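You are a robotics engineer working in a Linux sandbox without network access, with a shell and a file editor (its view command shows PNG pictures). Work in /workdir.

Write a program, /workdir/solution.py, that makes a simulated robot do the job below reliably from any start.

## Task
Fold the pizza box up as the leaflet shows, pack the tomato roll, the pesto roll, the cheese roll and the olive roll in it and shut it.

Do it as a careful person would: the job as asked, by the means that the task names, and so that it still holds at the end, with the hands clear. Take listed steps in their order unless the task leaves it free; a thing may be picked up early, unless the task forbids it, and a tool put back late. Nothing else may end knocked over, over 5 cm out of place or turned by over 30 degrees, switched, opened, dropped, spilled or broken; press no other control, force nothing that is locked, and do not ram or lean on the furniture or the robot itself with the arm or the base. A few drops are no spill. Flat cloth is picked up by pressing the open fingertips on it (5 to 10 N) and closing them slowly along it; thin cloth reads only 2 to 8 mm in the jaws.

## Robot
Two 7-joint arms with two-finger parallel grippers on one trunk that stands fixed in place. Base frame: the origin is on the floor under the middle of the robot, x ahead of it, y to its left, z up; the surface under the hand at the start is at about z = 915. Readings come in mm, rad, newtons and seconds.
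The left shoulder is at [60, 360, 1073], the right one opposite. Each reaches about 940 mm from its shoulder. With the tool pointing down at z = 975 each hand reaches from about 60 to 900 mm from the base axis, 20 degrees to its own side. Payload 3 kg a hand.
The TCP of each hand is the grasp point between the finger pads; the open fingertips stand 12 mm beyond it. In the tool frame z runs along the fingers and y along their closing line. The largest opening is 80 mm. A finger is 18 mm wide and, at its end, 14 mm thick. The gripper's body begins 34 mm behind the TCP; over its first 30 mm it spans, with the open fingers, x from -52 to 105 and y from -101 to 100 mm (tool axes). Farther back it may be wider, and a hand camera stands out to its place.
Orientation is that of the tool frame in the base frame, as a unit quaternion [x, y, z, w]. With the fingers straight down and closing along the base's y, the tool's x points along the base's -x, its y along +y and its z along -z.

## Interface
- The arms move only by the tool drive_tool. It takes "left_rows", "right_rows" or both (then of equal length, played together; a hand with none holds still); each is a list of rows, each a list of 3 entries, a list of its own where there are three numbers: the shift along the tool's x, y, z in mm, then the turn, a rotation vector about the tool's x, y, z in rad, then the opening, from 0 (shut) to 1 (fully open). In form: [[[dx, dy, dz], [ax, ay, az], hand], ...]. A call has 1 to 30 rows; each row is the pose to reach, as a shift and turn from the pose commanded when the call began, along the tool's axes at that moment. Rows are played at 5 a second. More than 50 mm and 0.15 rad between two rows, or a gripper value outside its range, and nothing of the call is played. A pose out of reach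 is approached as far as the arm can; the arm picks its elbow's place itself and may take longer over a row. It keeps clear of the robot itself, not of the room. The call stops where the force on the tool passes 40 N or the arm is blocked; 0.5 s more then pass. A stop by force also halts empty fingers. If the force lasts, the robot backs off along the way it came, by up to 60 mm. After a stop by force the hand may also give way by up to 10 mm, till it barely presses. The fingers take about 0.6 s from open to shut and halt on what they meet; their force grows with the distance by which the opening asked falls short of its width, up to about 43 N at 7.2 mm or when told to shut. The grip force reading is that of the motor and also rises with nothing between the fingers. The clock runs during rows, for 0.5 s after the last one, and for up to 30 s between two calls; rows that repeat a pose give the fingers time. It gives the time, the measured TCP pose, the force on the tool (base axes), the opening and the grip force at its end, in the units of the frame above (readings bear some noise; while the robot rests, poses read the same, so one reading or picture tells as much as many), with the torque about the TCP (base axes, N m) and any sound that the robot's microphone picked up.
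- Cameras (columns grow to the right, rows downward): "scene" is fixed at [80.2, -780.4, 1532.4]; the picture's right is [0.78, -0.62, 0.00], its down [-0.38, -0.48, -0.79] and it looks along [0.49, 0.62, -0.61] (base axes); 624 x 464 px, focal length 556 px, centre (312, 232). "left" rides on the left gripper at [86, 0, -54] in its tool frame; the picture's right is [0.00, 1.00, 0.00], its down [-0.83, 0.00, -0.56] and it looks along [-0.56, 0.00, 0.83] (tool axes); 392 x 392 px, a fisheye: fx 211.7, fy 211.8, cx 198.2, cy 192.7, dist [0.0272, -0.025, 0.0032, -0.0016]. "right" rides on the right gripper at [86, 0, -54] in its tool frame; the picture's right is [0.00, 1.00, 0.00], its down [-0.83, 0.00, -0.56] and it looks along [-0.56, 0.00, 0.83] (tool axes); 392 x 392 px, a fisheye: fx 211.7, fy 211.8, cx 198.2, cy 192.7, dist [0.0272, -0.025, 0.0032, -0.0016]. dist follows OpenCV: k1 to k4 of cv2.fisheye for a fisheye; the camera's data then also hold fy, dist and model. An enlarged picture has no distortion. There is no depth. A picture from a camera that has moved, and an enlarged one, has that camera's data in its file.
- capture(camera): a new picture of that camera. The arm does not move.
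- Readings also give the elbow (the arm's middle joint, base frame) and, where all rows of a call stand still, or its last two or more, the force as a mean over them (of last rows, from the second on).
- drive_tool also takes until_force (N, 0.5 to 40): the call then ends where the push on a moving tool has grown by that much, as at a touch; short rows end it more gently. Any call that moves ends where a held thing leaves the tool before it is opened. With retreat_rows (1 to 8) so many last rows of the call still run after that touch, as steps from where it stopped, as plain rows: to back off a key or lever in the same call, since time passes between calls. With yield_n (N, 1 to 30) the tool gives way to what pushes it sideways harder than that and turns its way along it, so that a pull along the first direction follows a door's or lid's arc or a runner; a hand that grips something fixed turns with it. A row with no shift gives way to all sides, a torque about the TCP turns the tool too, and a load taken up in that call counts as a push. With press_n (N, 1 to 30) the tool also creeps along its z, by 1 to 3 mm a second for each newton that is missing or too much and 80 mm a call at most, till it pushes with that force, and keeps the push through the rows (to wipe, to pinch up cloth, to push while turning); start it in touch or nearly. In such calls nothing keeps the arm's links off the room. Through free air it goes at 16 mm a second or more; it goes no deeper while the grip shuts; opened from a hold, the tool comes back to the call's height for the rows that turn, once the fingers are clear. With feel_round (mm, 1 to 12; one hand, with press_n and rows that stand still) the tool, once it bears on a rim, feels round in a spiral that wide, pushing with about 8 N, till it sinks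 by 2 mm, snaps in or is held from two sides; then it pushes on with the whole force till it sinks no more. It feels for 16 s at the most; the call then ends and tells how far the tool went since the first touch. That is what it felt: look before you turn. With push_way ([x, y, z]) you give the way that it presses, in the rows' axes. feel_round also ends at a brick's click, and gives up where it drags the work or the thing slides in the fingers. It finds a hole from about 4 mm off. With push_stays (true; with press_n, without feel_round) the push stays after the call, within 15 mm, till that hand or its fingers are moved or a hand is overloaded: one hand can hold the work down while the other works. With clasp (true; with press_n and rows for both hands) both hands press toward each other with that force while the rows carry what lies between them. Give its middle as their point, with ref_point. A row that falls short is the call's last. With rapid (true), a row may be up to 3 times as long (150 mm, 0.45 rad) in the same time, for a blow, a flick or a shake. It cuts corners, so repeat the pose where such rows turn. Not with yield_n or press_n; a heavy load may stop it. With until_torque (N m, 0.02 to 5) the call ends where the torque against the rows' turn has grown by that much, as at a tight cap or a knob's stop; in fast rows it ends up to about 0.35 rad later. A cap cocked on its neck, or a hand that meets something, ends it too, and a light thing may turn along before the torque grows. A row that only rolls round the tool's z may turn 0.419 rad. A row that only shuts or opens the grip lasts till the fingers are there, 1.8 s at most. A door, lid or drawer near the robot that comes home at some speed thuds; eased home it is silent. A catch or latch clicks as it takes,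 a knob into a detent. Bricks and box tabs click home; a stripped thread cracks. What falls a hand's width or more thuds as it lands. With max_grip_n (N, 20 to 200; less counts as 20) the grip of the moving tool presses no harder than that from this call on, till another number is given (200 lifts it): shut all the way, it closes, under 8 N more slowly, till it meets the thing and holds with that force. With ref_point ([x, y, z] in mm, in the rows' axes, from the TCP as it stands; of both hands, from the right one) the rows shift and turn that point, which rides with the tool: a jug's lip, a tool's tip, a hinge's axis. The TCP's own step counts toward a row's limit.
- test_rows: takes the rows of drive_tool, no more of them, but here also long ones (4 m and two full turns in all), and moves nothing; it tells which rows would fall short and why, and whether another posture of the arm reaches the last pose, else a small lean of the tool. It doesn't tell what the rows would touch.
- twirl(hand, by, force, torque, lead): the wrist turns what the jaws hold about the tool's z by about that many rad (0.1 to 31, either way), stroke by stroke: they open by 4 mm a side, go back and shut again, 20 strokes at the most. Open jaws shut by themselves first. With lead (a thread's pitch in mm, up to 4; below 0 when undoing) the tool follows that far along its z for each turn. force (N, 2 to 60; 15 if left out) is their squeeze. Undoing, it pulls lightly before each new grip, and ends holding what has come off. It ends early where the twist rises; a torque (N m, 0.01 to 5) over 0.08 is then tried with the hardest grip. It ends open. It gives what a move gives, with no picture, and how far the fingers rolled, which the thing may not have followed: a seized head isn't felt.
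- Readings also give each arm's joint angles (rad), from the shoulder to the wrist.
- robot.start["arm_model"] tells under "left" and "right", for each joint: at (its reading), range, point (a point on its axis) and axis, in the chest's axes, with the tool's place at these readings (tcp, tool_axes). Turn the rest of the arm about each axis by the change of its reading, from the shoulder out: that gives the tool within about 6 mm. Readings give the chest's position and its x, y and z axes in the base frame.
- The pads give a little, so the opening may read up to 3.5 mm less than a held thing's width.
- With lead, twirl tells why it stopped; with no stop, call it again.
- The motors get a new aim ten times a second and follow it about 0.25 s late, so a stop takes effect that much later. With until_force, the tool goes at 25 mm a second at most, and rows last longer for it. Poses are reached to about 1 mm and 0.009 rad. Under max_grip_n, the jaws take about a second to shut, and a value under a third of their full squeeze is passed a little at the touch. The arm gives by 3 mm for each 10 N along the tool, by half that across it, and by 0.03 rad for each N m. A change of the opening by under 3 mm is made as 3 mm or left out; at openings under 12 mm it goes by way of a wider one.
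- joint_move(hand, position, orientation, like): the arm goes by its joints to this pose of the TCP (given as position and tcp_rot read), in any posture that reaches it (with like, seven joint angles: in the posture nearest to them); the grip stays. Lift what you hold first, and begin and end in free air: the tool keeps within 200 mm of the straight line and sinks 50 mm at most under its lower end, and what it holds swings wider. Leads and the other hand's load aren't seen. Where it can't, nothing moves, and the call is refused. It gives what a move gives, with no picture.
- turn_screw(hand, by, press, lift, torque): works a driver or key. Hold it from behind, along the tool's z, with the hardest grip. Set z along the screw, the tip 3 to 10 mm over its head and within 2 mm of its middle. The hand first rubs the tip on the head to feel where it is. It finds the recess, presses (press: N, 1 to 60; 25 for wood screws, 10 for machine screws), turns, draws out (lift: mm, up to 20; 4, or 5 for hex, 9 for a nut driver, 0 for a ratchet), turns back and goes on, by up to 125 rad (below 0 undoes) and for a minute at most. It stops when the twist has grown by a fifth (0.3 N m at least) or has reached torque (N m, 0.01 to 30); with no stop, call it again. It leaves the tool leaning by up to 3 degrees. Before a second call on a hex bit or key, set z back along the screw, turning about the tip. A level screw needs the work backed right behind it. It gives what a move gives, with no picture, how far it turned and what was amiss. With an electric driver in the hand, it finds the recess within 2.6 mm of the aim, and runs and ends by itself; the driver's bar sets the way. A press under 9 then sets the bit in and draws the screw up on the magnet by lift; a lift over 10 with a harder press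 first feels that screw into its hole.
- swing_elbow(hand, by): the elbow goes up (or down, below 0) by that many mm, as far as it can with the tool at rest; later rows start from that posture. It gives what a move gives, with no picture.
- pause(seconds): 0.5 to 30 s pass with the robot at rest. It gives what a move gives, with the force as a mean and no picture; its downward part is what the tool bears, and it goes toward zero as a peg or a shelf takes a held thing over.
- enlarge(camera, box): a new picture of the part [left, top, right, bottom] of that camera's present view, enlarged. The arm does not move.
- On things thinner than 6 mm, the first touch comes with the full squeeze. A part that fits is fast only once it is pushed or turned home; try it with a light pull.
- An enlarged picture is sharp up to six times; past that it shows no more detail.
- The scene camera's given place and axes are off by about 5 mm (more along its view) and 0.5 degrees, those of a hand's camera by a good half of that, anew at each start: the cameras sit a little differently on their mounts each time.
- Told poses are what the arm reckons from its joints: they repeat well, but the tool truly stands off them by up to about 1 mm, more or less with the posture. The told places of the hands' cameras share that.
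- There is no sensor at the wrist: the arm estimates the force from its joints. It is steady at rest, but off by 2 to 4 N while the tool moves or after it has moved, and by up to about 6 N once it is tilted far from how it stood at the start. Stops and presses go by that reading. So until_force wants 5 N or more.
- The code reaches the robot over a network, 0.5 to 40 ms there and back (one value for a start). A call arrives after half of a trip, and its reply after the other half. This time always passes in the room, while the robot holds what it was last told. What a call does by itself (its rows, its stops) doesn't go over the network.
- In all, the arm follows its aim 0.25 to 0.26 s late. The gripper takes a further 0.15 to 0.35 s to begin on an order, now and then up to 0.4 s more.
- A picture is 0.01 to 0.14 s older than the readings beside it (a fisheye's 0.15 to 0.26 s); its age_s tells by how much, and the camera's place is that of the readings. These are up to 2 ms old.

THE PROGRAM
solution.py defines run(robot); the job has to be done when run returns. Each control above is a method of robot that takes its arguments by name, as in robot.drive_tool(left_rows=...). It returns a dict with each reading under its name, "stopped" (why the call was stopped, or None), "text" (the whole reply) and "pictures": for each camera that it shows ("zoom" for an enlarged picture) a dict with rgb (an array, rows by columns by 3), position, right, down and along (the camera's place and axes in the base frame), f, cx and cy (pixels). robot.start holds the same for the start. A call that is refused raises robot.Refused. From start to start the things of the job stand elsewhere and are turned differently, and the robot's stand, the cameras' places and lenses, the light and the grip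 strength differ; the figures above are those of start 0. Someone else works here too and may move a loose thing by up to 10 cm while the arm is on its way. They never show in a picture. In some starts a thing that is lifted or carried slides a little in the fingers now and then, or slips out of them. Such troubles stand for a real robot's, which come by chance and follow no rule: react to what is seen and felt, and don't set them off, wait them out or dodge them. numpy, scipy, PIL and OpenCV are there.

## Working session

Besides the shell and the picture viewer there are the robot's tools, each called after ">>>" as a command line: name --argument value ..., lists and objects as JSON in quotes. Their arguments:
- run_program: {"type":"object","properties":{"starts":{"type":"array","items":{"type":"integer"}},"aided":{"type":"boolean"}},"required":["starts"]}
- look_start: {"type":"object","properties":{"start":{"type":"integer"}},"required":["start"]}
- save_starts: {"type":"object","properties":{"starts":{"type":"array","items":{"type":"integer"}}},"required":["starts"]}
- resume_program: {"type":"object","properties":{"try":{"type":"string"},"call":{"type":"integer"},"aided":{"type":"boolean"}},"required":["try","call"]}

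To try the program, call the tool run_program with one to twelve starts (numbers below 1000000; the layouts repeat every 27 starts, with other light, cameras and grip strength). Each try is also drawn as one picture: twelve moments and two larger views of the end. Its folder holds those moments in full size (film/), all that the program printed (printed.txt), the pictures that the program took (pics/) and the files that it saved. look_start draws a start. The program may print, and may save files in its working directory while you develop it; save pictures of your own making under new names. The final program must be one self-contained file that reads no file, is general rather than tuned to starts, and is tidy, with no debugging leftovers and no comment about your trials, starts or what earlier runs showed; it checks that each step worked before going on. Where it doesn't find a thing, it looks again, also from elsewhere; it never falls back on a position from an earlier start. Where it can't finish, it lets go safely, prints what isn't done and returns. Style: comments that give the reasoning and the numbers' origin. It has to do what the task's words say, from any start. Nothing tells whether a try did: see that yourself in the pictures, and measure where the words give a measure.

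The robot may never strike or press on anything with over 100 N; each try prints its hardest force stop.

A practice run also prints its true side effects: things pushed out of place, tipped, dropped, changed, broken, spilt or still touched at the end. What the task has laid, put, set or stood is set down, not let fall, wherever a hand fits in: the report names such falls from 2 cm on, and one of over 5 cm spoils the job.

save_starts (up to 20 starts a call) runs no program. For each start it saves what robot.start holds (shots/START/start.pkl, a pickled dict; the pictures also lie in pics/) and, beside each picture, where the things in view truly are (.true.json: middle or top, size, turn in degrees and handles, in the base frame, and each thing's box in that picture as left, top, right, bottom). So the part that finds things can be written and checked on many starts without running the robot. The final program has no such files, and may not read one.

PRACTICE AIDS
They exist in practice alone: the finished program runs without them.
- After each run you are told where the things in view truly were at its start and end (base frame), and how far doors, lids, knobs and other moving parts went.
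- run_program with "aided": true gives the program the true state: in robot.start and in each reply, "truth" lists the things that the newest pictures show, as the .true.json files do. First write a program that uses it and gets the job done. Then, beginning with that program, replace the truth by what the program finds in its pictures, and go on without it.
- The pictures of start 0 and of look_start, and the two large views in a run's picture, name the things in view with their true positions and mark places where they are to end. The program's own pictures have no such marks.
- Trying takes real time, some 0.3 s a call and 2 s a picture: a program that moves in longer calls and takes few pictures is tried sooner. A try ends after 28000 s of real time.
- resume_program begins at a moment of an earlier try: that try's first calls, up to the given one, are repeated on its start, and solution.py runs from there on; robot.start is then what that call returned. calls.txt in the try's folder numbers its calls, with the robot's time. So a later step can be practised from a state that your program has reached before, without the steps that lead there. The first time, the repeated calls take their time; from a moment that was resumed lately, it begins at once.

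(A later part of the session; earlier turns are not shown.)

>>> run_program --starts '[14,15,16,29,30,31,34,40]'

```text
start 14: the program ran to its end; ended at 730 s after 384 calls; force stops 0; side effects: none; picture: runs/082_start14/film.png
truly, at the start (base frame, mm): pizza box middle [672.0, -149.0, 916.0], turned 152.0 degrees; tomato roll middle [717.0, 237.0, 929.0], turned -87.0 degrees; pizza box inside top [672.0, -150.0, 918.0], turned 152.0 degrees; pesto roll middle [712.0, 320.0, 929.0], turned -17.0 degrees; cheese roll middle [633.0, 232.0, 929.0], turned 53.0 degrees; olive roll middle [628.0, 316.0, 929.0], turned 123.0 degrees; pizza box right side middle [575.0, -97.0, 916.0], turned to 0.0 degrees (shut 90.0, open 0.0); pizza box right front ear middle [629.0, 7.0, 916.0], turned to -0.0 degrees (shut 90.0, open 0.0); pizza box front wall middle [726.0, -46.0, 916.0], turned to -0.0 degrees (shut 90.0, open 0.0); pizza box wall top middle [739.0, -22.0, 916.0], turned to -0.0 degrees (shut 90.0, open 0.0); pizza box right back ear middle [521.0, -199.0, 916.0], turned to 0.0 degrees (shut 90.0, open 0.0); pizza box back wall middle [618.0, -251.0, 916.0], turned to -0.0 degrees (shut 90.0, open 0.0); pizza box inner wall middle [752.0, 2.0, 916.0], turned to -0.0 degrees (shut 90.0, open 0.0); pizza box left side middle [770.0, -200.0, 916.0], turned to -0.0 degrees (shut 90.0, open 0.0); pizza box left front ear middle [825.0, -96.0, 916.0], turned to -0.0 degrees (shut 90.0, open 0.0); pizza box left back ear middle [716.0, -302.0, 916.0], turned to 0.0 degrees (shut 90.0, open 0.0)
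truly, at the end (base frame, mm): pizza box middle [631.0, -64.0, 916.0], turned 180.0 degrees; pizza box inside top [631.0, -66.0, 918.0], turned 180.0 degrees; olive roll middle [602.0, -29.0, 928.0], turned 167.0 degrees; pizza box wall top middle [632.0, 24.0, 965.0], turned to 86.3 degrees (shut 90.0, open 0.0); pizza box front wall middle [632.0, 28.0, 941.0], turned to 89.4 degrees (shut 90.0, open 0.0); pizza box inner wall middle [632.0, 21.0, 941.0], turned to 92.9 degrees (shut 90.0, open 0.0); pizza box lid middle [631.0, -71.0, 963.0], turned to 93.6 degrees (shut 90.0, open 0.0); pizza box right lid wing middle [549.0, -68.0, 944.0], turned to 90.8 degrees (shut 90.0, open 0.0); pizza box right side middle [544.0, -63.0, 941.0], turned to 89.4 degrees (shut 90.0, open 0.0); pizza box back wall middle [631.0, -157.0, 941.0], turned to 87.4 degrees (shut 90.0, open 0.0); pizza box left side middle [718.0, -65.0, 941.0], turned to 89.4 degrees (shut 90.0, open 0.0); small baking tin middle [672.0, 276.0, 920.0], turned -87.0 degrees; toaster browning dial middle [827.0, 210.0, 953.0], turned to 100.0 degrees (shut 0.0, open 250.0); toaster lever middle [936.0, 240.0, 1041.0], slid to -0.0 (shut 0.0, open 76.0); kitchen scale tare button middle [826.0, 377.0, 934.0], slid to -0.0 (shut 0.0, open 2.0); toaster middle [967.0, 240.0, 1010.0], turned -90.0 degrees
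truly, parts that move: pizza box right side turns from 90 (shut) to 0 (open) degrees: 0 at the start, 0 to 97.5 on the way, 89.4 at the end; pizza box right front ear turns from 90 (shut) to 0 (open) degrees: -0 at the start, -0 to 124.1 on the way, 89.6 at the end; pizza box front wall turns from 90 (shut) to 0 (open) degrees: -0 at the start, -0 to 90.6 on the way, 89.4 at the end; pizza box wall top turns from 90 (shut) to 0 (open) degrees: -0 at the start, -0 to 97.9 on the way, 86.3 at the end; pizza box right back ear turns from 90 (shut) to 0 (open) degrees: 0 at the start, 0 to 151.1 on the way, 89.6 at the end; pizza box back wall turns from 90 (shut) to 0 (open) degrees: -0 at the start, -5.9 to 90.5 on the way, 87.4 at the end; pizza box inner wall turns from 90 (shut) to 0 (open) degrees: -0 at the start, -0 to 109.4 on the way, 92.9 at the end; pizza box left side turns from 90 (shut) to 0 (open) degrees: -0 at the start, -0 to 134.2 on the way, 89.4 at the end
The box is folded, packed and shut.

start 15: the program ran to its end; ended at 712 s after 383 calls; force stops 0; side effects: none; picture: runs/082_start15/film.png
truly, at the start (base frame, mm): pizza box middle [666.0, -5.0, 916.0], turned -174.0 degrees; tomato roll middle [723.0, 376.0, 929.0], turned -2.0 degrees; pizza box inside top [666.0, -7.0, 918.0], turned -174.0 degrees; pesto roll middle [639.0, 380.0, 929.0], turned 68.0 degrees; cheese roll middle [719.0, 292.0, 929.0], turned 138.0 degrees; olive roll middle [635.0, 296.0, 929.0], turned -152.0 degrees; pizza box right side middle [556.0, -16.0, 916.0], turned to 0.0 degrees (shut 90.0, open 0.0); pizza box right back ear middle [567.0, -131.0, 916.0], turned to 0.0 degrees (shut 90.0, open 0.0); pizza box right front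 ear middle [544.0, 101.0, 916.0], turned to -0.0 degrees (shut 90.0, open 0.0); pizza box back wall middle [677.0, -121.0, 916.0], turned to -0.0 degrees (shut 90.0, open 0.0); pizza box front wall middle [654.0, 110.0, 916.0], turned to -0.0 degrees (shut 90.0, open 0.0); small baking tin middle [679.0, 336.0, 920.0], turned -2.0 degrees; pizza box wall top middle [652.0, 137.0, 916.0], turned to -0.0 degrees (shut 90.0, open 0.0); pizza box right lid wing middle [588.0, -244.0, 916.0], turned to 0.0 degrees (shut 90.0, open 0.0); pizza box inner wall middle [649.0, 164.0, 916.0], turned to 0.0 degrees (shut 90.0, open 0.0); pizza box left side middle [776.0, 5.0, 916.0], turned to 0.0 degrees (shut 90.0, open 0.0)
truly, at the end (base frame, mm): pizza box middle [637.0, -32.0, 916.0], turned -179.0 degrees; pizza box inside top [637.0, -34.0, 918.0], turned -179.0 degrees; olive roll middle [601.0, -1.0, 928.0], turned -107.0 degrees; pizza box wall top middle [635.0, 57.0, 965.0], turned to 86.7 degrees (shut 90.0, open 0.0); pizza box front wall middle [635.0, 60.0, 941.0], turned to 89.4 degrees (shut 90.0, open 0.0); pizza box inner wall middle [635.0, 53.0, 941.0], turned to 92.4 degrees (shut 90.0, open 0.0); pizza box lid middle [637.0, -39.0, 963.0], turned to 93.5 degrees (shut 90.0, open 0.0); pizza box right lid wing middle [555.0, -38.0, 944.0], turned to 90.7 degrees (shut 90.0, open 0.0); pizza box right side middle [550.0, -34.0, 941.0], turned to 89.3 degrees (shut 90.0, open 0.0); pizza box back wall middle [639.0, -125.0, 941.0], turned to 87.4 degrees (shut 90.0, open 0.0); pizza box left side middle [724.0, -30.0, 941.0], turned to 89.4 degrees (shut 90.0, open 0.0); toaster browning dial middle [827.0, 210.0, 953.0], turned to 100.0 degrees (shut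 0.0, open 250.0); small baking tin middle [679.0, 336.0, 920.0], turned -2.0 degrees; toaster lever middle [936.0, 240.0, 1041.0], slid to -0.0 (shut 0.0, open 76.0); kitchen scale tare button middle [826.0, 377.0, 934.0], slid to -0.0 (shut 0.0, open 2.0); toaster middle [967.0, 240.0, 1010.0], turned -90.0 degrees
truly, parts that move: pizza box right side turns from 90 (shut) to 0 (open) degrees: 0 at the start, -0.9 to 97.7 on the way, 89.3 at the end; pizza box right back ear turns from 90 (shut) to 0 (open) degrees: 0 at the start, 0 to 151.7 on the way, 89.6 at the end; pizza box right front ear turns from 90 (shut) to 0 (open) degrees: -0 at the start, -0 to 123.7 on the way, 89.6 at the end; pizza box back wall turns from 90 (shut) to 0 (open) degrees: -0 at the start, -2.7 to 90.5 on the way, 87.4 at the end; pizza box front wall turns from 90 (shut) to 0 (open) degrees: -0 at the start, -0 to 90.6 on the way, 89.4 at the end; pizza box wall top turns from 90 (shut) to 0 (open) degrees: -0 at the start, -0 to 97.6 on the way, 86.7 at the end; pizza box right lid wing turns from 90 (shut) to 0 (open) degrees: 0 at the start, 0 to 158.5 on the way, 90.7 at the end; pizza box inner wall turns from 90 (shut) to 0 (open) degrees: 0 at the start, 0 to 106.2 on the way, 92.4 at the end
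The box is folded, packed and shut.

start 16: the program ran to its end; ended at 774 s after 406 calls; force stops 0; side effects: none; picture: runs/082_start16/film.png
truly, at the start (base frame, mm): pizza box middle [767.0, -223.0, 916.0], turned 155.0 degrees; tomato roll middle [630.0, 137.0, 929.0], turned -164.0 degrees; pizza box inside top [766.0, -225.0, 918.0], turned 155.0 degrees; pesto roll middle [711.0, 159.0, 929.0], turned -94.0 degrees; cheese roll middle [607.0, 218.0, 929.0], turned -24.0 degrees; olive roll middle [688.0, 240.0, 929.0], turned 46.0 degrees; pizza box right back ear middle [618.0, -282.0, 916.0], turned to 0.0 degrees (shut 90.0, open 0.0); pizza box right side middle [666.0, -177.0, 916.0], turned to 0.0 degrees (shut 90.0, open 0.0); pizza box right lid wing middle [579.0, -390.0, 916.0], turned to 0.0 degrees (shut 90.0, open 0.0); pizza box back wall middle [718.0, -328.0, 916.0], turned to -0.0 degrees (shut 90.0, open 0.0); small baking tin middle [659.0, 189.0, 920.0], turned -164.0 degrees; pizza box right front ear middle [715.0, -70.0, 916.0], turned to -0.0 degrees (shut 90.0, open 0.0); pizza box lid middle [672.0, -429.0, 916.0], turned to 0.0 degrees (shut 90.0, open 0.0); pizza box front wall middle [815.0, -118.0, 916.0], turned to -0.0 degrees (shut 90.0, open 0.0); pizza box left back ear middle [819.0, -374.0, 916.0], turned to 0.0 degrees (shut 90.0, open 0.0); pizza box wall top middle [826.0, -93.0, 916.0], turned to -0.0 degrees (shut 90.0, open 0.0)
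truly, at the end (base frame, mm): pizza box middle [644.0, -118.0, 916.0], turned 180.0 degrees; pizza box inside top [644.0, -120.0, 918.0], turned 180.0 degrees; olive roll middle [615.0, -85.0, 928.0], turned 90.0 degrees; pizza box wall top middle [644.0, -29.0, 965.0], turned to 87.7 degrees (shut 90.0, open 0.0); pizza box front wall middle [644.0, -26.0, 941.0], turned to 89.4 degrees (shut 90.0, open 0.0); pizza box inner wall middle [644.0, -33.0, 941.0], turned to 91.4 degrees (shut 90.0, open 0.0); pizza box lid middle [644.0, -125.0, 963.0], turned to 93.4 degrees (shut 90.0, open 0.0); pizza box right lid wing middle [562.0, -122.0, 944.0], turned to 90.0 degrees (shut 90.0, open 0.0); small baking tin middle [659.0, 189.0, 920.0], turned -164.0 degrees; pizza box right side middle [557.0, -117.0, 941.0], turned to 89.3 degrees (shut 90.0, open 0.0); pizza box back wall middle [643.0, -210.0, 941.0], turned to 87.4 degrees (shut 90.0, open 0.0); pizza box left side middle [730.0, -118.0, 941.0], turned to 89.3 degrees (shut 90.0, open 0.0); toaster browning dial middle [827.0, 110.0, 953.0], turned to 100.0 degrees (shut 0.0, open 250.0); toaster cancel button middle [830.0, 170.0, 953.0], slid to -0.0 (shut 0.0, open 2.0); toaster lever middle [936.0, 140.0, 1041.0], slid to -0.0 (shut 0.0, open 76.0); kitchen scale tare button middle [826.0, 277.0, 934.0], slid to -0.0 (shut 0.0, open 2.0)
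truly, parts that move: pizza box right back ear turns from 90 (shut) to 0 (open) degrees: 0 at the start, 0 to 151.9 on the way, 89.5 at the end; pizza box right side turns from 90 (shut) to 0 (open) degrees: 0 at the start, 0 to 98 on the way, 89.3 at the end; pizza box right lid wing turns from 90 (shut) to 0 (open) degrees: 0 at the start, -0.3 to 157.7 on the way, 90 at the end; pizza box back wall turns from 90 (shut) to 0 (open) degrees: -0 at the start, -5.5 to 90.5 on the way, 87.4 at the end; pizza box right front ear turns from 90 (shut) to 0 (open) degrees: -0 at the start, -0 to 124.6 on the way, 89.6 at the end; pizza box lid turns from 90 (shut) to 0 (open) degrees: 0 at the start, -3.4 to 93.4 on the way, 93.4 at the end; pizza box front wall turns from 90 (shut) to 0 (open) degrees: -0 at the start, -0 to 90.6 on the way, 89.4 at the end; pizza box left back ear turns from 90 (shut) to 0 (open) degrees: 0 at the start, -3.2 to 150.4 on the way, 89.5 at the end
square the far back ear: the look shows it undone
square the far back ear: the look shows it undone
The box is folded, packed and shut.

start 29: the program ran to its end; ended at 720 s after 383 calls; force stops 0; side effects: none; picture: runs/082_start29/film.png
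truly, at the start (base frame, mm): pizza box middle [720.0, -190.0, 916.0], turned 178.0 degrees; tomato roll middle [769.0, 129.0, 929.0], turned -89.0 degrees; pizza box inside top [720.0, -191.0, 918.0], turned 178.0 degrees; pesto roll middle [767.0, 213.0, 929.0], turned -19.0 degrees; cheese roll middle [685.0, 127.0, 929.0], turned 51.0 degrees; olive roll middle [683.0, 211.0, 929.0], turned 121.0 degrees; pizza box right side middle [609.0, -185.0, 916.0], turned to 0.0 degrees (shut 90.0, open 0.0); pizza box right back ear middle [605.0, -300.0, 916.0], turned to 0.0 degrees (shut 90.0, open 0.0); pizza box right front ear middle [614.0, -68.0, 916.0], turned to -0.0 degrees (shut 90.0, open 0.0); pizza box back wall middle [715.0, -305.0, 916.0], turned to -0.0 degrees (shut 90.0, open 0.0); pizza box right lid wing middle [610.0, -415.0, 916.0], turned to 0.0 degrees (shut 90.0, open 0.0); small baking tin middle [726.0, 170.0, 920.0], turned -89.0 degrees; pizza box lid middle [711.0, -416.0, 916.0], turned to 0.0 degrees (shut 90.0, open 0.0); pizza box front wall middle [725.0, -74.0, 916.0], turned to -0.0 degrees (shut 90.0, open 0.0); kitchen scale tare button middle [876.0, 327.0, 934.0], slid to -0.0 (shut 0.0, open 2.0); pizza box wall top middle [726.0, -47.0, 916.0], turned to -0.0 degrees (shut 90.0, open 0.0)
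truly, at the end (base frame, mm): pizza box middle [689.0, -75.0, 916.0], turned 178.0 degrees; pizza box inside top [689.0, -76.0, 918.0], turned 178.0 degrees; olive roll middle [721.0, -113.0, 928.0], turned 165.0 degrees; pizza box wall top middle [692.0, 14.0, 965.0], turned to 87.3 degrees (shut 90.0, open 0.0); pizza box front wall middle [692.0, 17.0, 941.0], turned to 89.4 degrees (shut 90.0, open 0.0); pizza box inner wall middle [692.0, 10.0, 941.0], turned to 91.9 degrees (shut 90.0, open 0.0); small baking tin middle [726.0, 170.0, 920.0], turned -89.0 degrees; pizza box lid middle [689.0, -82.0, 963.0], turned to 93.5 degrees (shut 90.0, open 0.0); pizza box right lid wing middle [607.0, -76.0, 944.0], turned to 90.2 degrees (shut 90.0, open 0.0); pizza box right side middle [602.0, -72.0, 941.0], turned to 89.3 degrees (shut 90.0, open 0.0); pizza box back wall middle [685.0, -167.0, 941.0], turned to 87.4 degrees (shut 90.0, open 0.0); pizza box left side middle [775.0, -78.0, 941.0], turned to 89.4 degrees (shut 90.0, open 0.0); pizza box left back ear middle [745.0, -165.0, 941.0], turned to 89.5 degrees (shut 90.0, open 0.0); toaster browning dial middle [877.0, 160.0, 953.0], turned to 100.0 degrees (shut 0.0, open 250.0); toaster lever middle [986.0, 190.0, 1041.0], slid to -0.0 (shut 0.0, open 76.0); kitchen scale tare button middle [876.0, 327.0, 934.0], slid to -0.0 (shut 0.0, open 2.0)
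truly, parts that move: pizza box right side turns from 90 (shut) to 0 (open) degrees: 0 at the start, 0 to 97.9 on the way, 89.3 at the end; pizza box right back ear turns from 90 (shut) to 0 (open) degrees: 0 at the start, 0 to 151.9 on the way, 89.5 at the end; pizza box right front ear turns from 90 (shut) to 0 (open) degrees: -0 at the start, -0 to 122 on the way, 89.6 at the end; pizza box back wall turns from 90 (shut) to 0 (open) degrees: -0 at the start, -4.6 to 90.5 on the way, 87.4 at the end; pizza box right lid wing turns from 90 (shut) to 0 (open) degrees: 0 at the start, 0 to 158.4 on the way, 90.2 at the end; pizza box lid turns from 90 (shut) to 0 (open) degrees: 0 at the start, -3.5 to 93.5 on the way, 93.5 at the end; pizza box front wall turns from 90 (shut) to 0 (open) degrees: -0 at the start, -0 to 90.6 on the way, 89.4 at the end; kitchen scale tare button slides from 0 (shut) to 2 (open) mm: -0 at the start, -0 to -0 on the way, -0 at the end
square the far back ear: the look shows it undone
The box is folded, packed and shut.

start 30: the program ran to its end; ended at 811 s after 451 calls; force stops 0; side effects: none; picture: runs/082_start30/film.png
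truly, at the start (base frame, mm): pizza box middle [621.0, -218.0, 916.0], turned -170.0 degrees; tomato roll middle [484.0, 189.0, 929.0], turned 70.0 degrees; pizza box inside top [621.0, -220.0, 918.0], turned -170.0 degrees; pesto roll middle [455.0, 110.0, 929.0], turned 140.0 degrees; cheese roll middle [563.0, 160.0, 929.0], turned -150.0 degrees; olive roll middle [534.0, 81.0, 929.0], turned -80.0 degrees; toaster lever middle [786.0, 90.0, 1041.0], slid to -0.0 (shut 0.0, open 76.0); pizza box right side middle [512.0, -238.0, 916.0], turned to 0.0 degrees (shut 90.0, open 0.0); kitchen scale tare button middle [676.0, 227.0, 934.0], slid to -0.0 (shut 0.0, open 2.0); pizza box right front ear middle [491.0, -122.0, 916.0], turned to -0.0 degrees (shut 90.0, open 0.0); small baking tin middle [509.0, 135.0, 920.0], turned 70.0 degrees; pizza box right back ear middle [533.0, -351.0, 916.0], turned to 0.0 degrees (shut 90.0, open 0.0); pizza box front wall middle [600.0, -104.0, 916.0], turned to -0.0 degrees (shut 90.0, open 0.0); toaster browning dial middle [677.0, 60.0, 953.0], turned to 100.0 degrees (shut 0.0, open 250.0); pizza box wall top middle [596.0, -78.0, 916.0], turned to -0.0 degrees (shut 90.0, open 0.0); pizza box back wall middle [641.0, -332.0, 916.0], turned to -0.0 degrees (shut 90.0, open 0.0)
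truly, at the end (base frame, mm): pizza box middle [475.0, -220.0, 916.0], turned -179.0 degrees; pizza box inside top [475.0, -222.0, 918.0], turned -179.0 degrees; olive roll middle [442.0, -188.0, 928.0], turned -35.0 degrees; pizza box wall top middle [474.0, -132.0, 965.0], turned to 88.3 degrees (shut 90.0, open 0.0); pizza box front wall middle [474.0, -129.0, 941.0], turned to 89.4 degrees (shut 90.0, open 0.0); pizza box inner wall middle [474.0, -136.0, 941.0], turned to 90.9 degrees (shut 90.0, open 0.0); pizza box lid middle [475.0, -228.0, 963.0], turned to 93.3 degrees (shut 90.0, open 0.0); pizza box right lid wing middle [393.0, -226.0, 945.0], turned to 90.3 degrees (shut 90.0, open 0.0); pizza box right side middle [388.0, -222.0, 941.0], turned to 89.3 degrees (shut 90.0, open 0.0); pizza box back wall middle [476.0, -313.0, 941.0], turned to 87.4 degrees (shut 90.0, open 0.0); pizza box left side middle [562.0, -219.0, 941.0], turned to 89.3 degrees (shut 90.0, open 0.0); small baking tin middle [509.0, 135.0, 920.0], turned 70.0 degrees; toaster browning dial middle [677.0, 60.0, 953.0], turned to 100.0 degrees (shut 0.0, open 250.0); toaster cancel button middle [680.0, 120.0, 953.0], slid to -0.0 (shut 0.0, open 2.0); toaster lever middle [786.0, 90.0, 1041.0], slid to -0.0 (shut 0.0, open 76.0); toaster middle [817.0, 90.0, 1010.0], turned -90.0 degrees
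truly, parts that move: toaster lever slides from 0 (shut) to 76 (open) mm: -0 at the start, -0 to -0 on the way, -0 at the end; pizza box right side turns from 90 (shut) to 0 (open) degrees: 0 at the start, -0.3 to 97 on the way, 89.3 at the end; kitchen scale tare button slides from 0 (shut) to 2 (open) mm: -0 at the start, -0 to -0 on the way, -0 at the end; pizza box right front ear turns from 90 (shut) to 0 (open) degrees: -0 at the start, -0 to 123.2 on the way, 89.6 at the end; pizza box right back ear turns from 90 (shut) to 0 (open) degrees: 0 at the start, 0 to 153 on the way, 89.5 at the end; pizza box front wall turns from 90 (shut) to 0 (open) degrees: -0 at the start, -0 to 90.6 on the way, 89.4 at the end; toaster browning dial turns from 0 (shut) to 250 (open) degrees: 100 at the start, 100 to 100 on the way, 100 at the end; pizza box wall top turns from 90 (shut) to 0 (open) degrees: -0 at the start, -0 to 98.1 on the way, 88.3 at the end
pack the pesto roll: the fingers have come up empty
The box is folded, packed and shut.

start 31: the program ran to its end; ended at 709 s after 384 calls; force stops 0; side effects: none; picture: runs/082_start31/film.png
truly, at the start (base frame, mm): pizza box middle [625.0, -111.0, 916.0], turned -178.0 degrees; tomato roll middle [627.0, 179.0, 929.0], turned -91.0 degrees; pizza box inside top [625.0, -113.0, 918.0], turned -178.0 degrees; pesto roll middle [628.0, 263.0, 929.0], turned -21.0 degrees; cheese roll middle [543.0, 180.0, 929.0], turned 49.0 degrees; olive roll middle [544.0, 264.0, 929.0], turned 119.0 degrees; pizza box right side middle [514.0, -114.0, 916.0], turned to 0.0 degrees (shut 90.0, open 0.0); pizza box front wall middle [621.0, 5.0, 916.0], turned to -0.0 degrees (shut 90.0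, open 0.0); pizza box right front ear middle [510.0, 3.0, 916.0], turned to -0.0 degrees (shut 90.0, open 0.0); pizza box right back ear middle [518.0, -230.0, 916.0], turned to 0.0 degrees (shut 90.0, open 0.0); pizza box wall top middle [620.0, 32.0, 916.0], turned to -0.0 degrees (shut 90.0, open 0.0); pizza box back wall middle [628.0, -227.0, 916.0], turned to -0.0 degrees (shut 90.0, open 0.0); pizza box inner wall middle [619.0, 59.0, 916.0], turned to 0.0 degrees (shut 90.0, open 0.0); pizza box left side middle [735.0, -107.0, 916.0], turned to 0.0 degrees (shut 90.0, open 0.0); small baking tin middle [585.0, 222.0, 920.0], turned -91.0 degrees; pizza box left front ear middle [731.0, 10.0, 916.0], turned to -0.0 degrees (shut 90.0, open 0.0)
truly, at the end (base frame, mm): pizza box middle [532.0, -104.0, 916.0], turned 179.0 degrees; pizza box inside top [532.0, -106.0, 918.0], turned 179.0 degrees; olive roll middle [500.0, -68.0, 928.0], turned 163.0 degrees; pizza box wall top middle [533.0, -16.0, 965.0], turned to 87.4 degrees (shut 90.0, open 0.0); pizza box front wall middle [533.0, -12.0, 941.0], turned to 89.4 degrees (shut 90.0, open 0.0); pizza box inner wall middle [533.0, -19.0, 941.0], turned to 91.7 degrees (shut 90.0, open 0.0); pizza box lid middle [531.0, -111.0, 963.0], turned to 93.7 degrees (shut 90.0, open 0.0); pizza box right lid wing middle [450.0, -107.0, 944.0], turned to 91.1 degrees (shut 90.0, open 0.0); pizza box right side middle [445.0, -103.0, 941.0], turned to 89.4 degrees (shut 90.0, open 0.0); pizza box back wall middle [530.0, -197.0, 941.0], turned to 87.5 degrees (shut 90.0, open 0.0); pizza box left side middle [618.0, -106.0, 941.0], turned to 89.4 degrees (shut 90.0, open 0.0); small baking tin middle [585.0, 222.0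, 920.0], turned -91.0 degrees; toaster browning dial middle [727.0, 160.0, 953.0], turned to 100.0 degrees (shut 0.0, open 250.0); toaster cancel button middle [730.0, 220.0, 953.0], slid to -0.0 (shut 0.0, open 2.0); toaster lever middle [836.0, 190.0, 1041.0], slid to -0.0 (shut 0.0, open 76.0); kitchen scale tare button middle [726.0, 327.0, 934.0], slid to -0.0 (shut 0.0, open 2.0)
truly, parts that move: pizza box right side turns from 90 (shut) to 0 (open) degrees: 0 at the start, -0.9 to 97.7 on the way, 89.4 at the end; pizza box front wall turns from 90 (shut) to 0 (open) degrees: -0 at the start, -0 to 90.6 on the way, 89.4 at the end; pizza box right front ear turns from 90 (shut) to 0 (open) degrees: -0 at the start, -0 to 120.1 on the way, 89.6 at the end; pizza box right back ear turns from 90 (shut) to 0 (open) degrees: 0 at the start, 0 to 151.1 on the way, 89.6 at the end; pizza box wall top turns from 90 (shut) to 0 (open) degrees: -0 at the start, -0 to 98.1 on the way, 87.4 at the end; pizza box back wall turns from 90 (shut) to 0 (open) degrees: -0 at the start, -5.8 to 90.5 on the way, 87.5 at the end; pizza box inner wall turns from 90 (shut) to 0 (open) degrees: 0 at the start, 0 to 105.7 on the way, 91.7 at the end; pizza box left side turns from 90 (shut) to 0 (open) degrees: 0 at the start, 0 to 136.7 on the way, 89.4 at the end
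The box is folded, packed and shut.

start 34: the program ran to its end; ended at 741 s after 388 calls; force stops 0; side effects: none; picture: runs/082_start34/film.png
truly, at the start (base frame, mm): pizza box middle [715.0, -87.0, 916.0], turned 150.0 degrees; tomato roll middle [666.0, 263.0, 929.0], turned 92.0 degrees; pizza box inside top [714.0, -88.0, 918.0], turned 150.0 degrees; pesto roll middle [670.0, 179.0, 929.0], turned 162.0 degrees; cheese roll middle [750.0, 267.0, 929.0], turned -128.0 degrees; olive roll middle [754.0, 183.0, 929.0], turned -58.0 degrees; pizza box right back ear middle [562.0, -132.0, 916.0], turned to 0.0 degrees (shut 90.0, open 0.0); pizza box right lid wing middle [514.0, -237.0, 916.0], turned to 0.0 degrees (shut 90.0, open 0.0); pizza box right side middle [618.0, -32.0, 916.0], turned to 0.0 degrees (shut 90.0, open 0.0); small baking tin middle [710.0, 223.0, 920.0], turned 92.0 degrees; pizza box back wall middle [658.0, -187.0, 916.0], turned to -0.0 degrees (shut 90.0, open 0.0); toaster browning dial middle [827.0, 210.0, 953.0], turned to 100.0 degrees (shut 0.0, open 250.0); pizza box lid middle [603.0, -283.0, 916.0], turned to 0.0 degrees (shut 90.0, open 0.0); toaster lever middle [936.0, 240.0, 1041.0], slid to -0.0 (shut 0.0, open 76.0); pizza box right front ear middle [676.0, 70.0, 916.0], turned to -0.0 degrees (shut 90.0, open 0.0); pizza box lid flap middle [551.0, -376.0, 916.0], turned to 0.0 degrees (shut 90.0, open 0.0)
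truly, at the end (base frame, mm): pizza box middle [638.0, -64.0, 916.0], turned -179.0 degrees; pizza box inside top [638.0, -65.0, 918.0], turned -179.0 degrees; olive roll middle [605.0, -29.0, 928.0], turned -15.0 degrees; pizza box wall top middle [635.0, 25.0, 965.0], turned to 87.6 degrees (shut 90.0, open 0.0); pizza box front wall middle [635.0, 28.0, 941.0], turned to 89.4 degrees (shut 90.0, open 0.0); pizza box inner wall middle [635.0, 21.0, 941.0], turned to 91.6 degrees (shut 90.0, open 0.0); pizza box lid middle [638.0, -71.0, 963.0], turned to 93.4 degrees (shut 90.0, open 0.0); pizza box right lid wing middle [556.0, -70.0, 944.0], turned to 89.8 degrees (shut 90.0, open 0.0); pizza box right side middle [551.0, -66.0, 941.0], turned to 89.3 degrees (shut 90.0, open 0.0); pizza box back wall middle [640.0, -156.0, 941.0], turned to 87.4 degrees (shut 90.0, open 0.0); small baking tin middle [710.0, 223.0, 920.0], turned 92.0 degrees; pizza box left side middle [724.0, -61.0, 941.0], turned to 89.4 degrees (shut 90.0, open 0.0); toaster browning dial middle [827.0, 210.0, 953.0], turned to 100.0 degrees (shut 0.0, open 250.0); toaster lever middle [936.0, 240.0, 1041.0], slid to -0.0 (shut 0.0, open 76.0); kitchen scale tare button middle [826.0, 377.0, 934.0], slid to -0.0 (shut 0.0, open 2.0); toaster middle [967.0, 240.0, 1010.0], turned -90.0 degrees
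truly, parts that move: pizza box right back ear turns from 90 (shut) to 0 (open) degrees: 0 at the start, 0 to 149.3 on the way, 89.5 at the end; pizza box right lid wing turns from 90 (shut) to 0 (open) degrees: 0 at the start, 0 to 156.6 on the way, 89.8 at the end; pizza box right side turns from 90 (shut) to 0 (open) degrees: 0 at the start, 0 to 97.7 on the way, 89.3 at the end; pizza box back wall turns from 90 (shut) to 0 (open) degrees: -0 at the start, -5.9 to 90.5 on the way, 87.4 at the end; toaster browning dial turns from 0 (shut) to 250 (open) degrees: 100 at the start, 100 to 100 on the way, 100 at the end; pizza box lid turns from 90 (shut) to 0 (open) degrees: 0 at the start, -3.4 to 93.4 on the way, 93.4 at the end; toaster lever slides from 0 (shut) to 76 (open) mm: -0 at the start, -0 to -0 on the way, -0 at the end; pizza box right front ear turns from 90 (shut) to 0 (open) degrees: -0 at the start, -0 to 126.4 on the way, 89.6 at the end
The box is folded, packed and shut.

start 40: the program ran to its end; ended at 744 s after 423 calls; force stops 0; side effects: none; picture: runs/082_start40/film.png
truly, at the start (base frame, mm): pizza box middle [720.0, -223.0, 916.0], turned 165.0 degrees; tomato roll middle [749.0, 112.0, 929.0], turned -88.0 degrees; pizza box inside top [720.0, -224.0, 918.0], turned 165.0 degrees; pesto roll middle [746.0, 196.0, 929.0], turned -18.0 degrees; cheese roll middle [665.0, 108.0, 929.0], turned 52.0 degrees; olive roll middle [662.0, 192.0, 929.0], turned 122.0 degrees; small baking tin middle [706.0, 152.0, 920.0], turned -88.0 degrees; pizza box right side middle [613.0, -194.0, 916.0], turned to -0.0 degrees (shut 90.0, open 0.0); pizza box right back ear middle [584.0, -306.0, 916.0], turned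 to 0.0 degrees (shut 90.0, open 0.0); pizza box back wall middle [690.0, -334.0, 916.0], turned to -0.0 degrees (shut 90.0, open 0.0); pizza box right front ear middle [643.0, -81.0, 916.0], turned to -0.0 degrees (shut 90.0, open 0.0); pizza box front wall middle [750.0, -111.0, 916.0], turned to -0.0 degrees (shut 90.0, open 0.0); pizza box wall top middle [757.0, -84.0, 916.0], turned to -0.0 degrees (shut 90.0, open 0.0); pizza box left side middle [827.0, -251.0, 916.0], turned to 0.0 degrees (shut 90.0, open 0.0); pizza box inner wall middle [764.0, -58.0, 916.0], turned to 0.0 degrees (shut 90.0, open 0.0); pizza box left back ear middle [797.0, -362.0, 916.0], turned to 0.0 degrees (shut 90.0, open 0.0)
truly, at the end (base frame, mm): pizza box middle [677.0, -92.0, 916.0], turned 180.0 degrees; pizza box inside top [677.0, -93.0, 918.0], turned 180.0 degrees; olive roll middle [644.0, -59.0, 928.0], turned 167.0 degrees; pizza box wall top middle [678.0, -3.0, 965.0], turned to 87.4 degrees (shut 90.0, open 0.0); pizza box front wall middle [678.0, 0.0, 941.0], turned to 89.4 degrees (shut 90.0, open 0.0); pizza box inner wall middle [678.0, -7.0, 941.0], turned to 91.7 degrees (shut 90.0, open 0.0); small baking tin middle [706.0, 152.0, 920.0], turned -88.0 degrees; pizza box lid middle [677.0, -99.0, 963.0], turned to 93.3 degrees (shut 90.0, open 0.0); pizza box right lid wing middle [595.0, -95.0, 945.0], turned to 90.1 degrees (shut 90.0, open 0.0); pizza box right side middle [590.0, -91.0, 941.0], turned to 89.3 degrees (shut 90.0, open 0.0); pizza box back wall middle [676.0, -184.0, 941.0], turned to 87.4 degrees (shut 90.0, open 0.0); pizza box left side middle [764.0, -92.0, 941.0], turned to 89.3 degrees (shut 90.0, open 0.0); toaster browning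 dial middle [877.0, 110.0, 953.0], turned to 100.0 degrees (shut 0.0, open 250.0); toaster lever middle [986.0, 140.0, 1041.0], slid to -0.0 (shut 0.0, open 76.0); kitchen scale tare button middle [876.0, 277.0, 934.0], slid to -0.0 (shut 0.0, open 2.0); toaster middle [1017.0, 140.0, 1010.0], turned -90.0 degrees
truly, parts that move: pizza box right side turns from 90 (shut) to 0 (open) degrees: -0 at the start, -0.2 to 98.7 on the way, 89.3 at the end; pizza box right back ear turns from 90 (shut) to 0 (open) degrees: 0 at the start, 0 to 149.7 on the way, 89.5 at the end; pizza box back wall turns from 90 (shut) to 0 (open) degrees: -0 at the start, -2.7 to 90.5 on the way, 87.4 at the end; pizza box right front ear turns from 90 (shut) to 0 (open) degrees: -0 at the start, -0 to 124.3 on the way, 89.6 at the end; pizza box front wall turns from 90 (shut) to 0 (open) degrees: -0 at the start, -0 to 90.6 on the way, 89.4 at the end; pizza box wall top turns from 90 (shut) to 0 (open) degrees: -0 at the start, -0 to 98.2 on the way, 87.4 at the end; pizza box left side turns from 90 (shut) to 0 (open) degrees: 0 at the start, 0 to 135 on the way, 89.3 at the end; pizza box inner wall turns from 90 (shut) to 0 (open) degrees: 0 at the start, 0 to 105.3 on the way, 91.7 at the end
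pack the pesto roll: the fingers have come up empty
The box is folded, packed and shut.
```

```bash
cd /workdir; python3 dev/sum.py '082*' a; for s in 16 29; do echo == $s; sed -n '/== square the near/,/== raise the back/p' runs/082_start$s/log.txt | grep -v '^    m' ; done
```

```text
== 16
== square the near back ear call 163 t 328
  at [ 629.3 -218.4  179.5] depth 89.0
  #175 fit ok [ 632.3 -219.8  179.5] share 0.69 doubt 0.4 ear++:86/  | 
== square the far back ear call 175 t 352
  at [ 632.3 -219.8  179.5] depth 92.0
  #182 fit ok [ 632.3 -219.6  179.6] share 0.72 doubt 0.4 ear-+:14/  | 
!! square the far back ear: the look shows it undone
  at [ 632.3 -219.6  179.6] depth 92.0
  #189 fit ok [ 632.5 -220.2  179.6] share 0.71 doubt 0.5 ear-+:6/  | 
!! square the far back ear: the look shows it undone
  at [ 632.5 -220.2  179.6] depth 92.0
  #196 fit ok [ 632.4 -219.7  179.5] share 0.71 doubt 0.5 ear-+:80/  | 
== raise the back wall call 196 t 407
== 29
== square the near back ear call 144 t 286
  at [ 670.7 -190.1  176.6] depth 86.0
  #156 fit ok [ 675.2 -191.   176.5] share 0.61 doubt 0.6 ear++:82/  | 
== square the far back ear call 156 t 311
  at [ 675.2 -191.   176.5] depth 91.0
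  #163 fit ok [ 675.4 -190.9  176.4] share 0.64 doubt 0.5 ear-+:40/  | 
!! square the far back ear: the look shows it undone
  at [ 675.4 -190.9  176.4] depth 91.0
  #170 fit ok [ 675.5 -191.1  176.4] share 0.63 doubt 0.5 ear-+:84/  | 
== raise the back wall call 170 t 348Traceback (most recent call last):
  File "/workdir/dev/sum.py", line 23, in <module>
    print(d[5:],'share',min(sh),'err',max(errs),'F',max(F),'jm',c.count('joint_move'),'swing',c.count('swing'),'seat',len(re.findall('seat_tabs',t)),'tuck',len(re.findall('tuck_flap',t)),*out)
                                      ~~~^^^^^^
ValueError: max() iterable argument is empty
```

```bash
cd /workdir; for s in 30 40; do echo == $s; sed -n '/== pack the pesto/,/== pack the cheese/p' runs/082_start$s/log.txt | cut -c1-210; done
```

```text
== 30
== pack the pesto roll call 292 t 574
    m293 rest:916 t578 R [ 70.5 400.8 263.7] e [ 0.5  0.8 -0.3] F [-1.1 -1.3 -0.5] w 80.1 g 0.1  
    m294 look:923 t580 L [ -49.8 -348.2  194. ] e [-0.   0.1  0. ] F [-0.1 -0.5 -0.1] w 80.1 g 0.0  
  loose [[17.0, -330.0], [-90.0, -381.0], [-61.0, -302.0]] true []
    m296 rest:916 t581 R [ 70.1 400.1 263.8] e [ 0.1  0.1 -0.2] F [-0.6 -0.4 -1.4] w 80.1 g 0.0  
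    m297 pick_roll:1462 t582 L [  17.8 -330.6  182.2] e [ 0.6 -0.3  0.2] F [-1.3  0.2  1.4] w 66.1 g 0.1  
    m298 look:923 t584 L [  17.7 -330.5  102.1] e [ 0.5 -0.2  0.1] F [-1.5 -1.  -0.4] w 66.1 g 0.0  
  near rolls [[1.0, 0.0], [-78.0, 28.0]] true []
    m300 look:923 t585 L [  18.3 -330.4   41.8] e [ 0.1 -0.1 -0.2] F [-1.5  0.6 -0.2] w 66.1 g 0.1  
  near rolls [[0.0, 0.0]] true []
    m302 pick_roll:1473 t586 L [  18.2 -330.4   36.9] e [-0.  -0.1 -0.1] F [-0.7 -1.3  0.1] w 66.1 g 0.0  
    m303 pick_roll:1474 t588 L [  18.  -330.5   12.4] e [-0.2 -0.2  0.4] F [-0.2 -1.3  1.5] w 66.1 g 0.1  
    m304 pick_roll:1478 t589 L [  18.  -330.5   12.4] e [-0.2 -0.2  0.4] F [-0.3 -1.1  1.5] w 52.9 g 0.1  
    m305 pick_roll:1481 t590 L [  18.  -330.5   12.5] e [-0.2 -0.2  0.5] F [-0.4 -1.2  1.6] w 50.4 g 0.9 STOP stopped in row 3 (left hand): the held thing left the tool; the commanded pose is now the measured o
    m310 carry_roll:1495 t595 L [  18.6 -330.4   41.8] e [ 0.4 -0.1 -0.2] F [-0.6 -1.1 -0.3] w 50.4 g 0.9  
    m319 carry_roll:1495 t604 L [  18.5 -330.5   41.7] e [ 0.3 -0.2 -0.3] F [-0.5 -1.2 -0.2] w 50.4 g 1.1  
    m324 carry_roll:1498 t611 L [  18.4 -330.2   34.1] e [0.2 0.1 0.1] F [-0.8 -0.8  0.7] w 50.4 g 0.3  
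    m325 carry_roll:1499 t613 L [  17.9 -330.    11.8] e [-0.3  0.3 -0.2] F [-0.3 -1.1  2.4] w 50.4 g 0.8  
    m326 carry_roll:1503 t615 L [  17.9 -330.    11.8] e [-0.3  0.3 -0.2] F [-0.4 -1.2  1.7] w 59.4 g 0.0  
    m327 carry_roll:1504 t616 L [  18.5 -330.2  102.9] e [0.3 0.1 0.9] F [-0.7 -0.2  1. ] w 59.4 g 0.2  
!! pack the pesto roll: the fingers have come up empty
    m328 withdraw:1651 t617 R [ 70.1 400.1 263.8] e [-0.  -0.1  0. ] F [0.8 0.5 0.7] w 80.1 g 0.0  
    m329 withdraw:1651 t618 R [ 70.1 400.1 263.8] e [-0.  -0.1  0. ] F [0.8 0.5 0.7] w 80.1 g 0.0  
    m330 withdraw:1651 t619 R [ 70.1 400.1 263.8] e [-0.  -0.1  0. ] F [0.8 0.5 0.6] w 80.1 g 0.1  
    m331 rest:916 t619 R [ 70.1 400.1 263.8] e [ 0.1  0.1 -0.2] F [0.8 0.4 0.7] w 80.1 g 0.1  
    m332 withdraw:1651 t621 L [  18.4 -330.2  102.4] e [0.2 0.1 0.4] F [-0.9  0.   1.1] w 75.3 g 0.0  
    m333 withdraw:1651 t622 L [  18.4 -330.3  151.6] e [ 0.2 -0.  -0.4] F [-1.8 -1.9  1.2] w 75.3 g 0.1  
    m334 withdraw:1651 t623 L [  18.6 -330.4  214.7] e [ 0.4 -0.1 -0.3] F [-1.8 -1.3  0.5] w 75.3 g 0.0  
    m335 rest:916 t625 L [  70.2 -500.   263.6] e [ 0.2  0.  -0.4] F [-1.2 -0.4  0.1] w 80.1 g 0.0  
    m336 rest:916 t626 L [  69.9 -499.9  263.7] e [-0.1  0.1 -0.3] F [-1.4 -0.7  0.1] w 80.1 g 0.0  
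    m337 look:923 t628 R [-25.7  19.3 194.8] e [ 0.3 -0.7  0.8] F [-0.4 -0.1 -0.2] w 80.1 g 0.0  
  #338 fit ok [ 475.5 -222.2  180.3] share 0.72 doubt 0.4  | 
  packed [[-34.0, 32.0]] astray []
    m339 rest:916 t632 R [ 70.1 400.7 264.1] e [0.1 0.7 0.1] F [0.7 0.2 0.6] w 80.1 g 0.0  
    m340 look:923 t634 L [ -49.7 -348.9  193.7] e [-0.3 -0.1 -0.3] F [-0.5 -1.4  0.3] w 80.1 g 0.1  
  loose [[19.0, -330.0], [-88.0, -382.0], [-60.0, -303.0]] true []
    m342 rest:916 t635 R [ 70.2 400.  264.4] e [0.2 0.  0.4] F [-0.5 -0.8  0.2] w 80.1 g 0.0  
    m343 pick_roll:1462 t636 L [  18.9 -329.9  181.8] e [ 0.2 -0.1 -0.2] F [-2.6 -1.5 -0.2] w 66.1 g 0.1  
    m344 look:923 t637 L [  19.  -329.5  102.2] e [0.4 0.3 0.2] F [-0.2 -0.2  0.4] w 66.1 g 0.1  
  near rolls [[0.0, 0.0], [-79.0, 27.0]] true []
    m346 look:923 t638 L [  18.5 -329.4   42. ] e [-0.1  0.4  0. ] F [-0.5 -2.  -0.6] w 66.1 g 0.0  
  near rolls [[0.0, 0.0]] true []
    m348 pick_roll:1473 t639 L [  18.3 -329.3   37.1] e [-0.3  0.5  0.1] F [-1.2 -0.2  0.1] w 66.1 g 0.1  
    m349 pick_roll:1474 t641 L [  18.5 -329.4   11.6] e [-0.1  0.4 -0.4] F [-0.5 -0.5  0.9] w 66.1 g 0.0  
    m350 pick_roll:1478 t642 L [  18.6 -329.4   11.5] e [-0.   0.4 -0.5] F [-0.4 -0.4  1. ] w 52.9 g 0.1  
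    m351 pick_roll:1481 t643 L [  18.6 -329.4   11.6] e [-0.   0.4 -0.4] F [-0.4 -0.6  1.1] w 50.4 g 1.2 STOP stopped in row 3 (left hand): the held thing left the tool; the commanded pose is now the measured o
    m356 carry_roll:1495 t649 L [  18.9 -329.7   41.6] e [ 0.3  0.1 -0.4] F [-0.4 -0.6 -1. ] w 50.1 g 0.2  
    m361 carry_roll:1498 t659 L [33.2 32.9 33.5] e [ 0.2 -0.1  0.5] F [ 0.1 -0.7  0.7] w 50.1 g 0.9  
    m362 carry_roll:1499 t661 L [33.4 32.8 11.2] e [ 0.4 -0.2  0.2] F [ 0.4 -1.  -0.5] w 50.1 g 0.4  
    m363 carry_roll:1503 t662 L [33.3 32.8 11.1] e [ 0.3 -0.2  0.1] F [ 0.3 -0.8  0. ] w 59.1 g 0.0  
    m364 carry_roll:1504 t664 L [ 33.2  32.5 101.6] e [ 0.2 -0.5  0.6] F [-0.9 -0.7 -1.1] w 59.1 g 0.0  
    m365 rest:916 t667 L [  70.9 -499.9  264.4] e [0.9 0.1 0.4] F [-0.6 -0.1 -1.1] w 80.1 g 0.0  
    m366 look:923 t670 R [-26.3  20.2 193.2] e [-0.3  0.2 -0.8] F [-0.3  1.   1.4] w 80.1 g 0.2  
  #367 fit ok [ 475.6 -221.9  180.3] share 0.73 doubt 0.4  | 
  packed [[32.0, 33.0], [-34.0, 33.0]] astray []
== pack the cheese roll call 367 t 670
== 40
== pack the pesto roll call 261 t 506
    m262 rest:916 t509 R [ 70.8 400.4 263.8] e [ 0.8  0.4 -0.2] F [ 2.1  0.2 -2.3] w 80.0 g 0.1  
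    m263 look:923 t512 L [ -63.4 -255.4  194.6] e [0.2 0.7 0.6] F [ 0.7  0.5 -0.9] w 80.0 g 0.1  
  loose [[-99.0, -289.0], [-19.0, -202.0], [-16.0, -286.0]] true []
    m265 rest:916 t513 R [ 70.6 400.5 263.6] e [ 0.6  0.5 -0.4] F [-1.6 -0.6 -3. ] w 80.0 g 0.1  
    m266 pick_roll:1462 t514 L [ -97.8 -288.7  183. ] e [0.9 0.4 0.7] F [-0.1 -1.  -0.3] w 65.9 g 0.0  
    m267 look:923 t515 L [ -98.7 -289.1  103.2] e [-0.  -0.   0.9] F [-0.5 -1.  -1.3] w 65.9 g 0.1  
  near rolls [[79.0, 87.0], [83.0, 3.0], [0.0, 0.0]] true []
    m269 look:923 t516 L [ -97.6 -289.4   43.1] e [ 1.1 -0.3  0.8] F [-1.2 -1.9 -2.4] w 65.9 g 0.0  
  near rolls [[83.0, 3.0], [0.0, -1.0]] true []
    m271 pick_roll:1473 t517 L [ -98.7 -290.    38.8] e [-0.   0.1  1.5] F [-0.5 -1.8 -0.9] w 65.9 g 0.2  
    m272 pick_roll:1474 t519 L [ -98.3 -290.1   12.6] e [ 0.4 -0.   0.3] F [-0.9 -1.6 -0.7] w 65.9 g 0.0  
    m273 pick_roll:1478 t520 L [ -98.2 -290.2   12.9] e [ 0.5 -0.1  0.6] F [-0.9 -1.1  0.2] w 53.0 g 0.1  
    m274 pick_roll:1481 t521 L [ -98.2 -290.2   12.8] e [ 0.5 -0.1  0.5] F [-0.9 -1.2  0.2] w 50.2 g 0.3  
    m279 carry_roll:1495 t526 L [ -97.9 -290.2   42.8] e [ 0.8 -0.1  0.8] F [-0.3 -0.9 -3.6] w 50.2 g 0.4  
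    m288 carry_roll:1495 t534 L [ -97.9 -290.1   42.6] e [0.8 0.  0.6] F [-0.4 -0.9 -3.5] w 50.2 g 0.6  
    m293 carry_roll:1498 t542 L [ -98.4 -290.3   35.1] e [ 0.3 -0.2  0.8] F [ 0.  -1.9 -2.9] w 50.2 g 0.6  
    m294 carry_roll:1499 t543 L [ -98.7 -290.3   12.7] e [-0.  -0.2  0.4] F [ 0.2 -0.2 -2. ] w 50.2 g 0.3  
    m295 carry_roll:1503 t545 L [ -98.7 -290.3   12.6] e [-0.  -0.2  0.3] F [ 0.2 -0.2 -1.8] w 59.3 g 0.2  
    m296 carry_roll:1504 t546 L [ -98.3 -290.9  103.1] e [ 0.4 -0.8  0.8] F [-0.9 -1.4 -1.7] w 59.3 g 0.0  
!! pack the pesto roll: the fingers have come up empty
    m297 withdraw:1651 t547 R [ 70.7 400.4 263.6] e [ 0.7  0.4 -0.4] F [-0.4  1.1 -0.8] w 80.0 g 0.1  
    m298 withdraw:1651 t548 R [ 70.7 400.4 263.6] e [ 0.7  0.4 -0.4] F [-0.4  1.  -0.6] w 80.0 g 0.1  
    m299 withdraw:1651 t548 R [ 70.7 400.4 263.6] e [ 0.7  0.4 -0.4] F [-0.4  0.8 -0.7] w 80.0 g 0.0  
    m300 rest:916 t549 R [ 70.7 400.4 263.6] e [ 0.7  0.4 -0.4] F [-0.4  0.8 -0.7] w 80.0 g 0.0  
    m301 withdraw:1651 t551 L [ -98.5 -290.8  103.5] e [ 0.2 -0.7  1.2] F [-0.6 -0.9 -2. ] w 75.2 g 0.1  
    m302 withdraw:1651 t552 L [ -95.8 -289.6  153.5] e [0.4 0.4 1.3] F [-0.7 -1.3 -2.8] w 75.2 g 0.1  
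    m303 withdraw:1651 t553 L [ -96.  -290.3  215.5] e [ 0.2 -0.2  0.5] F [-0.5 -1.8 -3.7] w 75.2 g 0.0  
    m304 rest:916 t555 L [  69.1 -499.   265.3] e [-0.9  1.   1.3] F [-0.1 -1.3 -2.1] w 80.0 g 0.0  
    m305 rest:916 t557 L [  70.3 -499.7  265.6] e [0.3 0.3 1.6] F [ 0.1 -1.8 -1.5] w 80.0 g 0.0  
    m306 look:923 t560 R [-25.7  20.3 193.4] e [ 0.3  0.3 -0.6] F [ 1.8  2.1 -0.8] w 80.0 g 0.1  
  #307 fit ok [644.3 -93.9 179.6] share 0.73 doubt 0.4  | 
  packed [[32.0, 34.0]] astray []
    m308 rest:916 t564 R [ 69.8 400.1 263.8] e [-0.2  0.1 -0.2] F [ 1.8  1.8 -1.9] w 80.0 g 0.2  
    m309 look:923 t566 L [ -63.4 -255.4  195.1] e [0.3 0.3 1.1] F [-0.8 -1.4 -1.1] w 80.0 g 0.1  
  loose [[-100.0, -289.0], [-20.0, -202.0], [-16.0, -285.0]] true []
    m311 rest:916 t568 R [ 70.  401.  263.7] e [-0.   1.  -0.3] F [ 1.3  2.4 -2.6] w 80.0 g 0.2  
    m312 pick_roll:1462 t569 L [ -99.5 -288.7  183.1] e [ 0.2 -0.1  0.8] F [-0.1 -0.2 -1.7] w 65.9 g 0.0  
    m313 look:923 t571 L [ -98.9 -288.6  103.3] e [0.8 0.  1. ] F [-1.2 -1.2 -0.8] w 65.9 g 0.1  
  near rolls [[0.0, 0.0], [84.0, 4.0], [80.0, 88.0]] true []
    m315 look:923 t572 L [ -98.9 -288.7   43.5] e [ 0.8 -0.1  1.2] F [-1.2 -1.7 -1.5] w 65.9 g 0.0  
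  near rolls [[84.0, 3.0], [1.0, 0.0]] true []
    m317 pick_roll:1473 t573 L [ -98.9 -288.4   38.7] e [-0.2  0.2  1.4] F [-1.3 -2.1 -1.4] w 65.9 g 0.1  
    m318 pick_roll:1474 t574 L [ -98.4 -289.2   13.1] e [ 0.3 -0.6  0.8] F [-1.2 -1.1 -1.9] w 65.9 g 0.1  
    m319 pick_roll:1478 t575 L [ -98.3 -289.2   13. ] e [ 0.4 -0.6  0.7] F [-0.9 -1.  -1.4] w 53.0 g 0.2  
    m320 pick_roll:1481 t576 L [ -98.3 -289.2   13. ] e [ 0.4 -0.6  0.7] F [-0.8 -0.9 -1.4] w 50.2 g 0.4  
    m325 carry_roll:1495 t581 L [ -98.3 -288.7   43.2] e [ 0.4 -0.1  1.2] F [-0.6 -2.3 -1.8] w 50.2 g 0.3  
    m330 carry_roll:1498 t590 L [-33.3 -33.1  33.8] e [-0.3 -0.1  0.8] F [-1.  -1.9 -0.6] w 50.2 g 0.3  
    m331 carry_roll:1499 t592 L [-33.1 -33.4  12.1] e [-0.1 -0.4  1.1] F [-0.7 -0.1 -0.7] w 50.4 g 0.5  
    m332 carry_roll:1503 t593 L [-33.1 -33.4  12.1] e [-0.1 -0.4  1.1] F [-0.7 -0.1 -1.2] w 59.3 g 0.0  
    m333 carry_roll:1504 t594 L [-32.6 -33.3 101.8] e [ 0.4 -0.3  0.8] F [-1.7 -2.  -1.7] w 59.3 g 0.0  
    m334 rest:916 t598 L [  70.2 -500.3  265.9] e [ 0.2 -0.3  1.9] F [ 0.  -1.5 -1.6] w 80.0 g 0.1  
    m335 look:923 t601 R [-25.5  21.  193.6] e [ 0.5  1.  -0.4] F [ 0.9  0.7 -2.3] w 80.0 g 0.0  
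  #336 fit ok [643.9 -94.1 179.7] share 0.70 doubt 0.4  | 
  packed [[-34.0, -31.0], [32.0, 34.0]] astray []
== pack the cheese roll call 336 t 601
```

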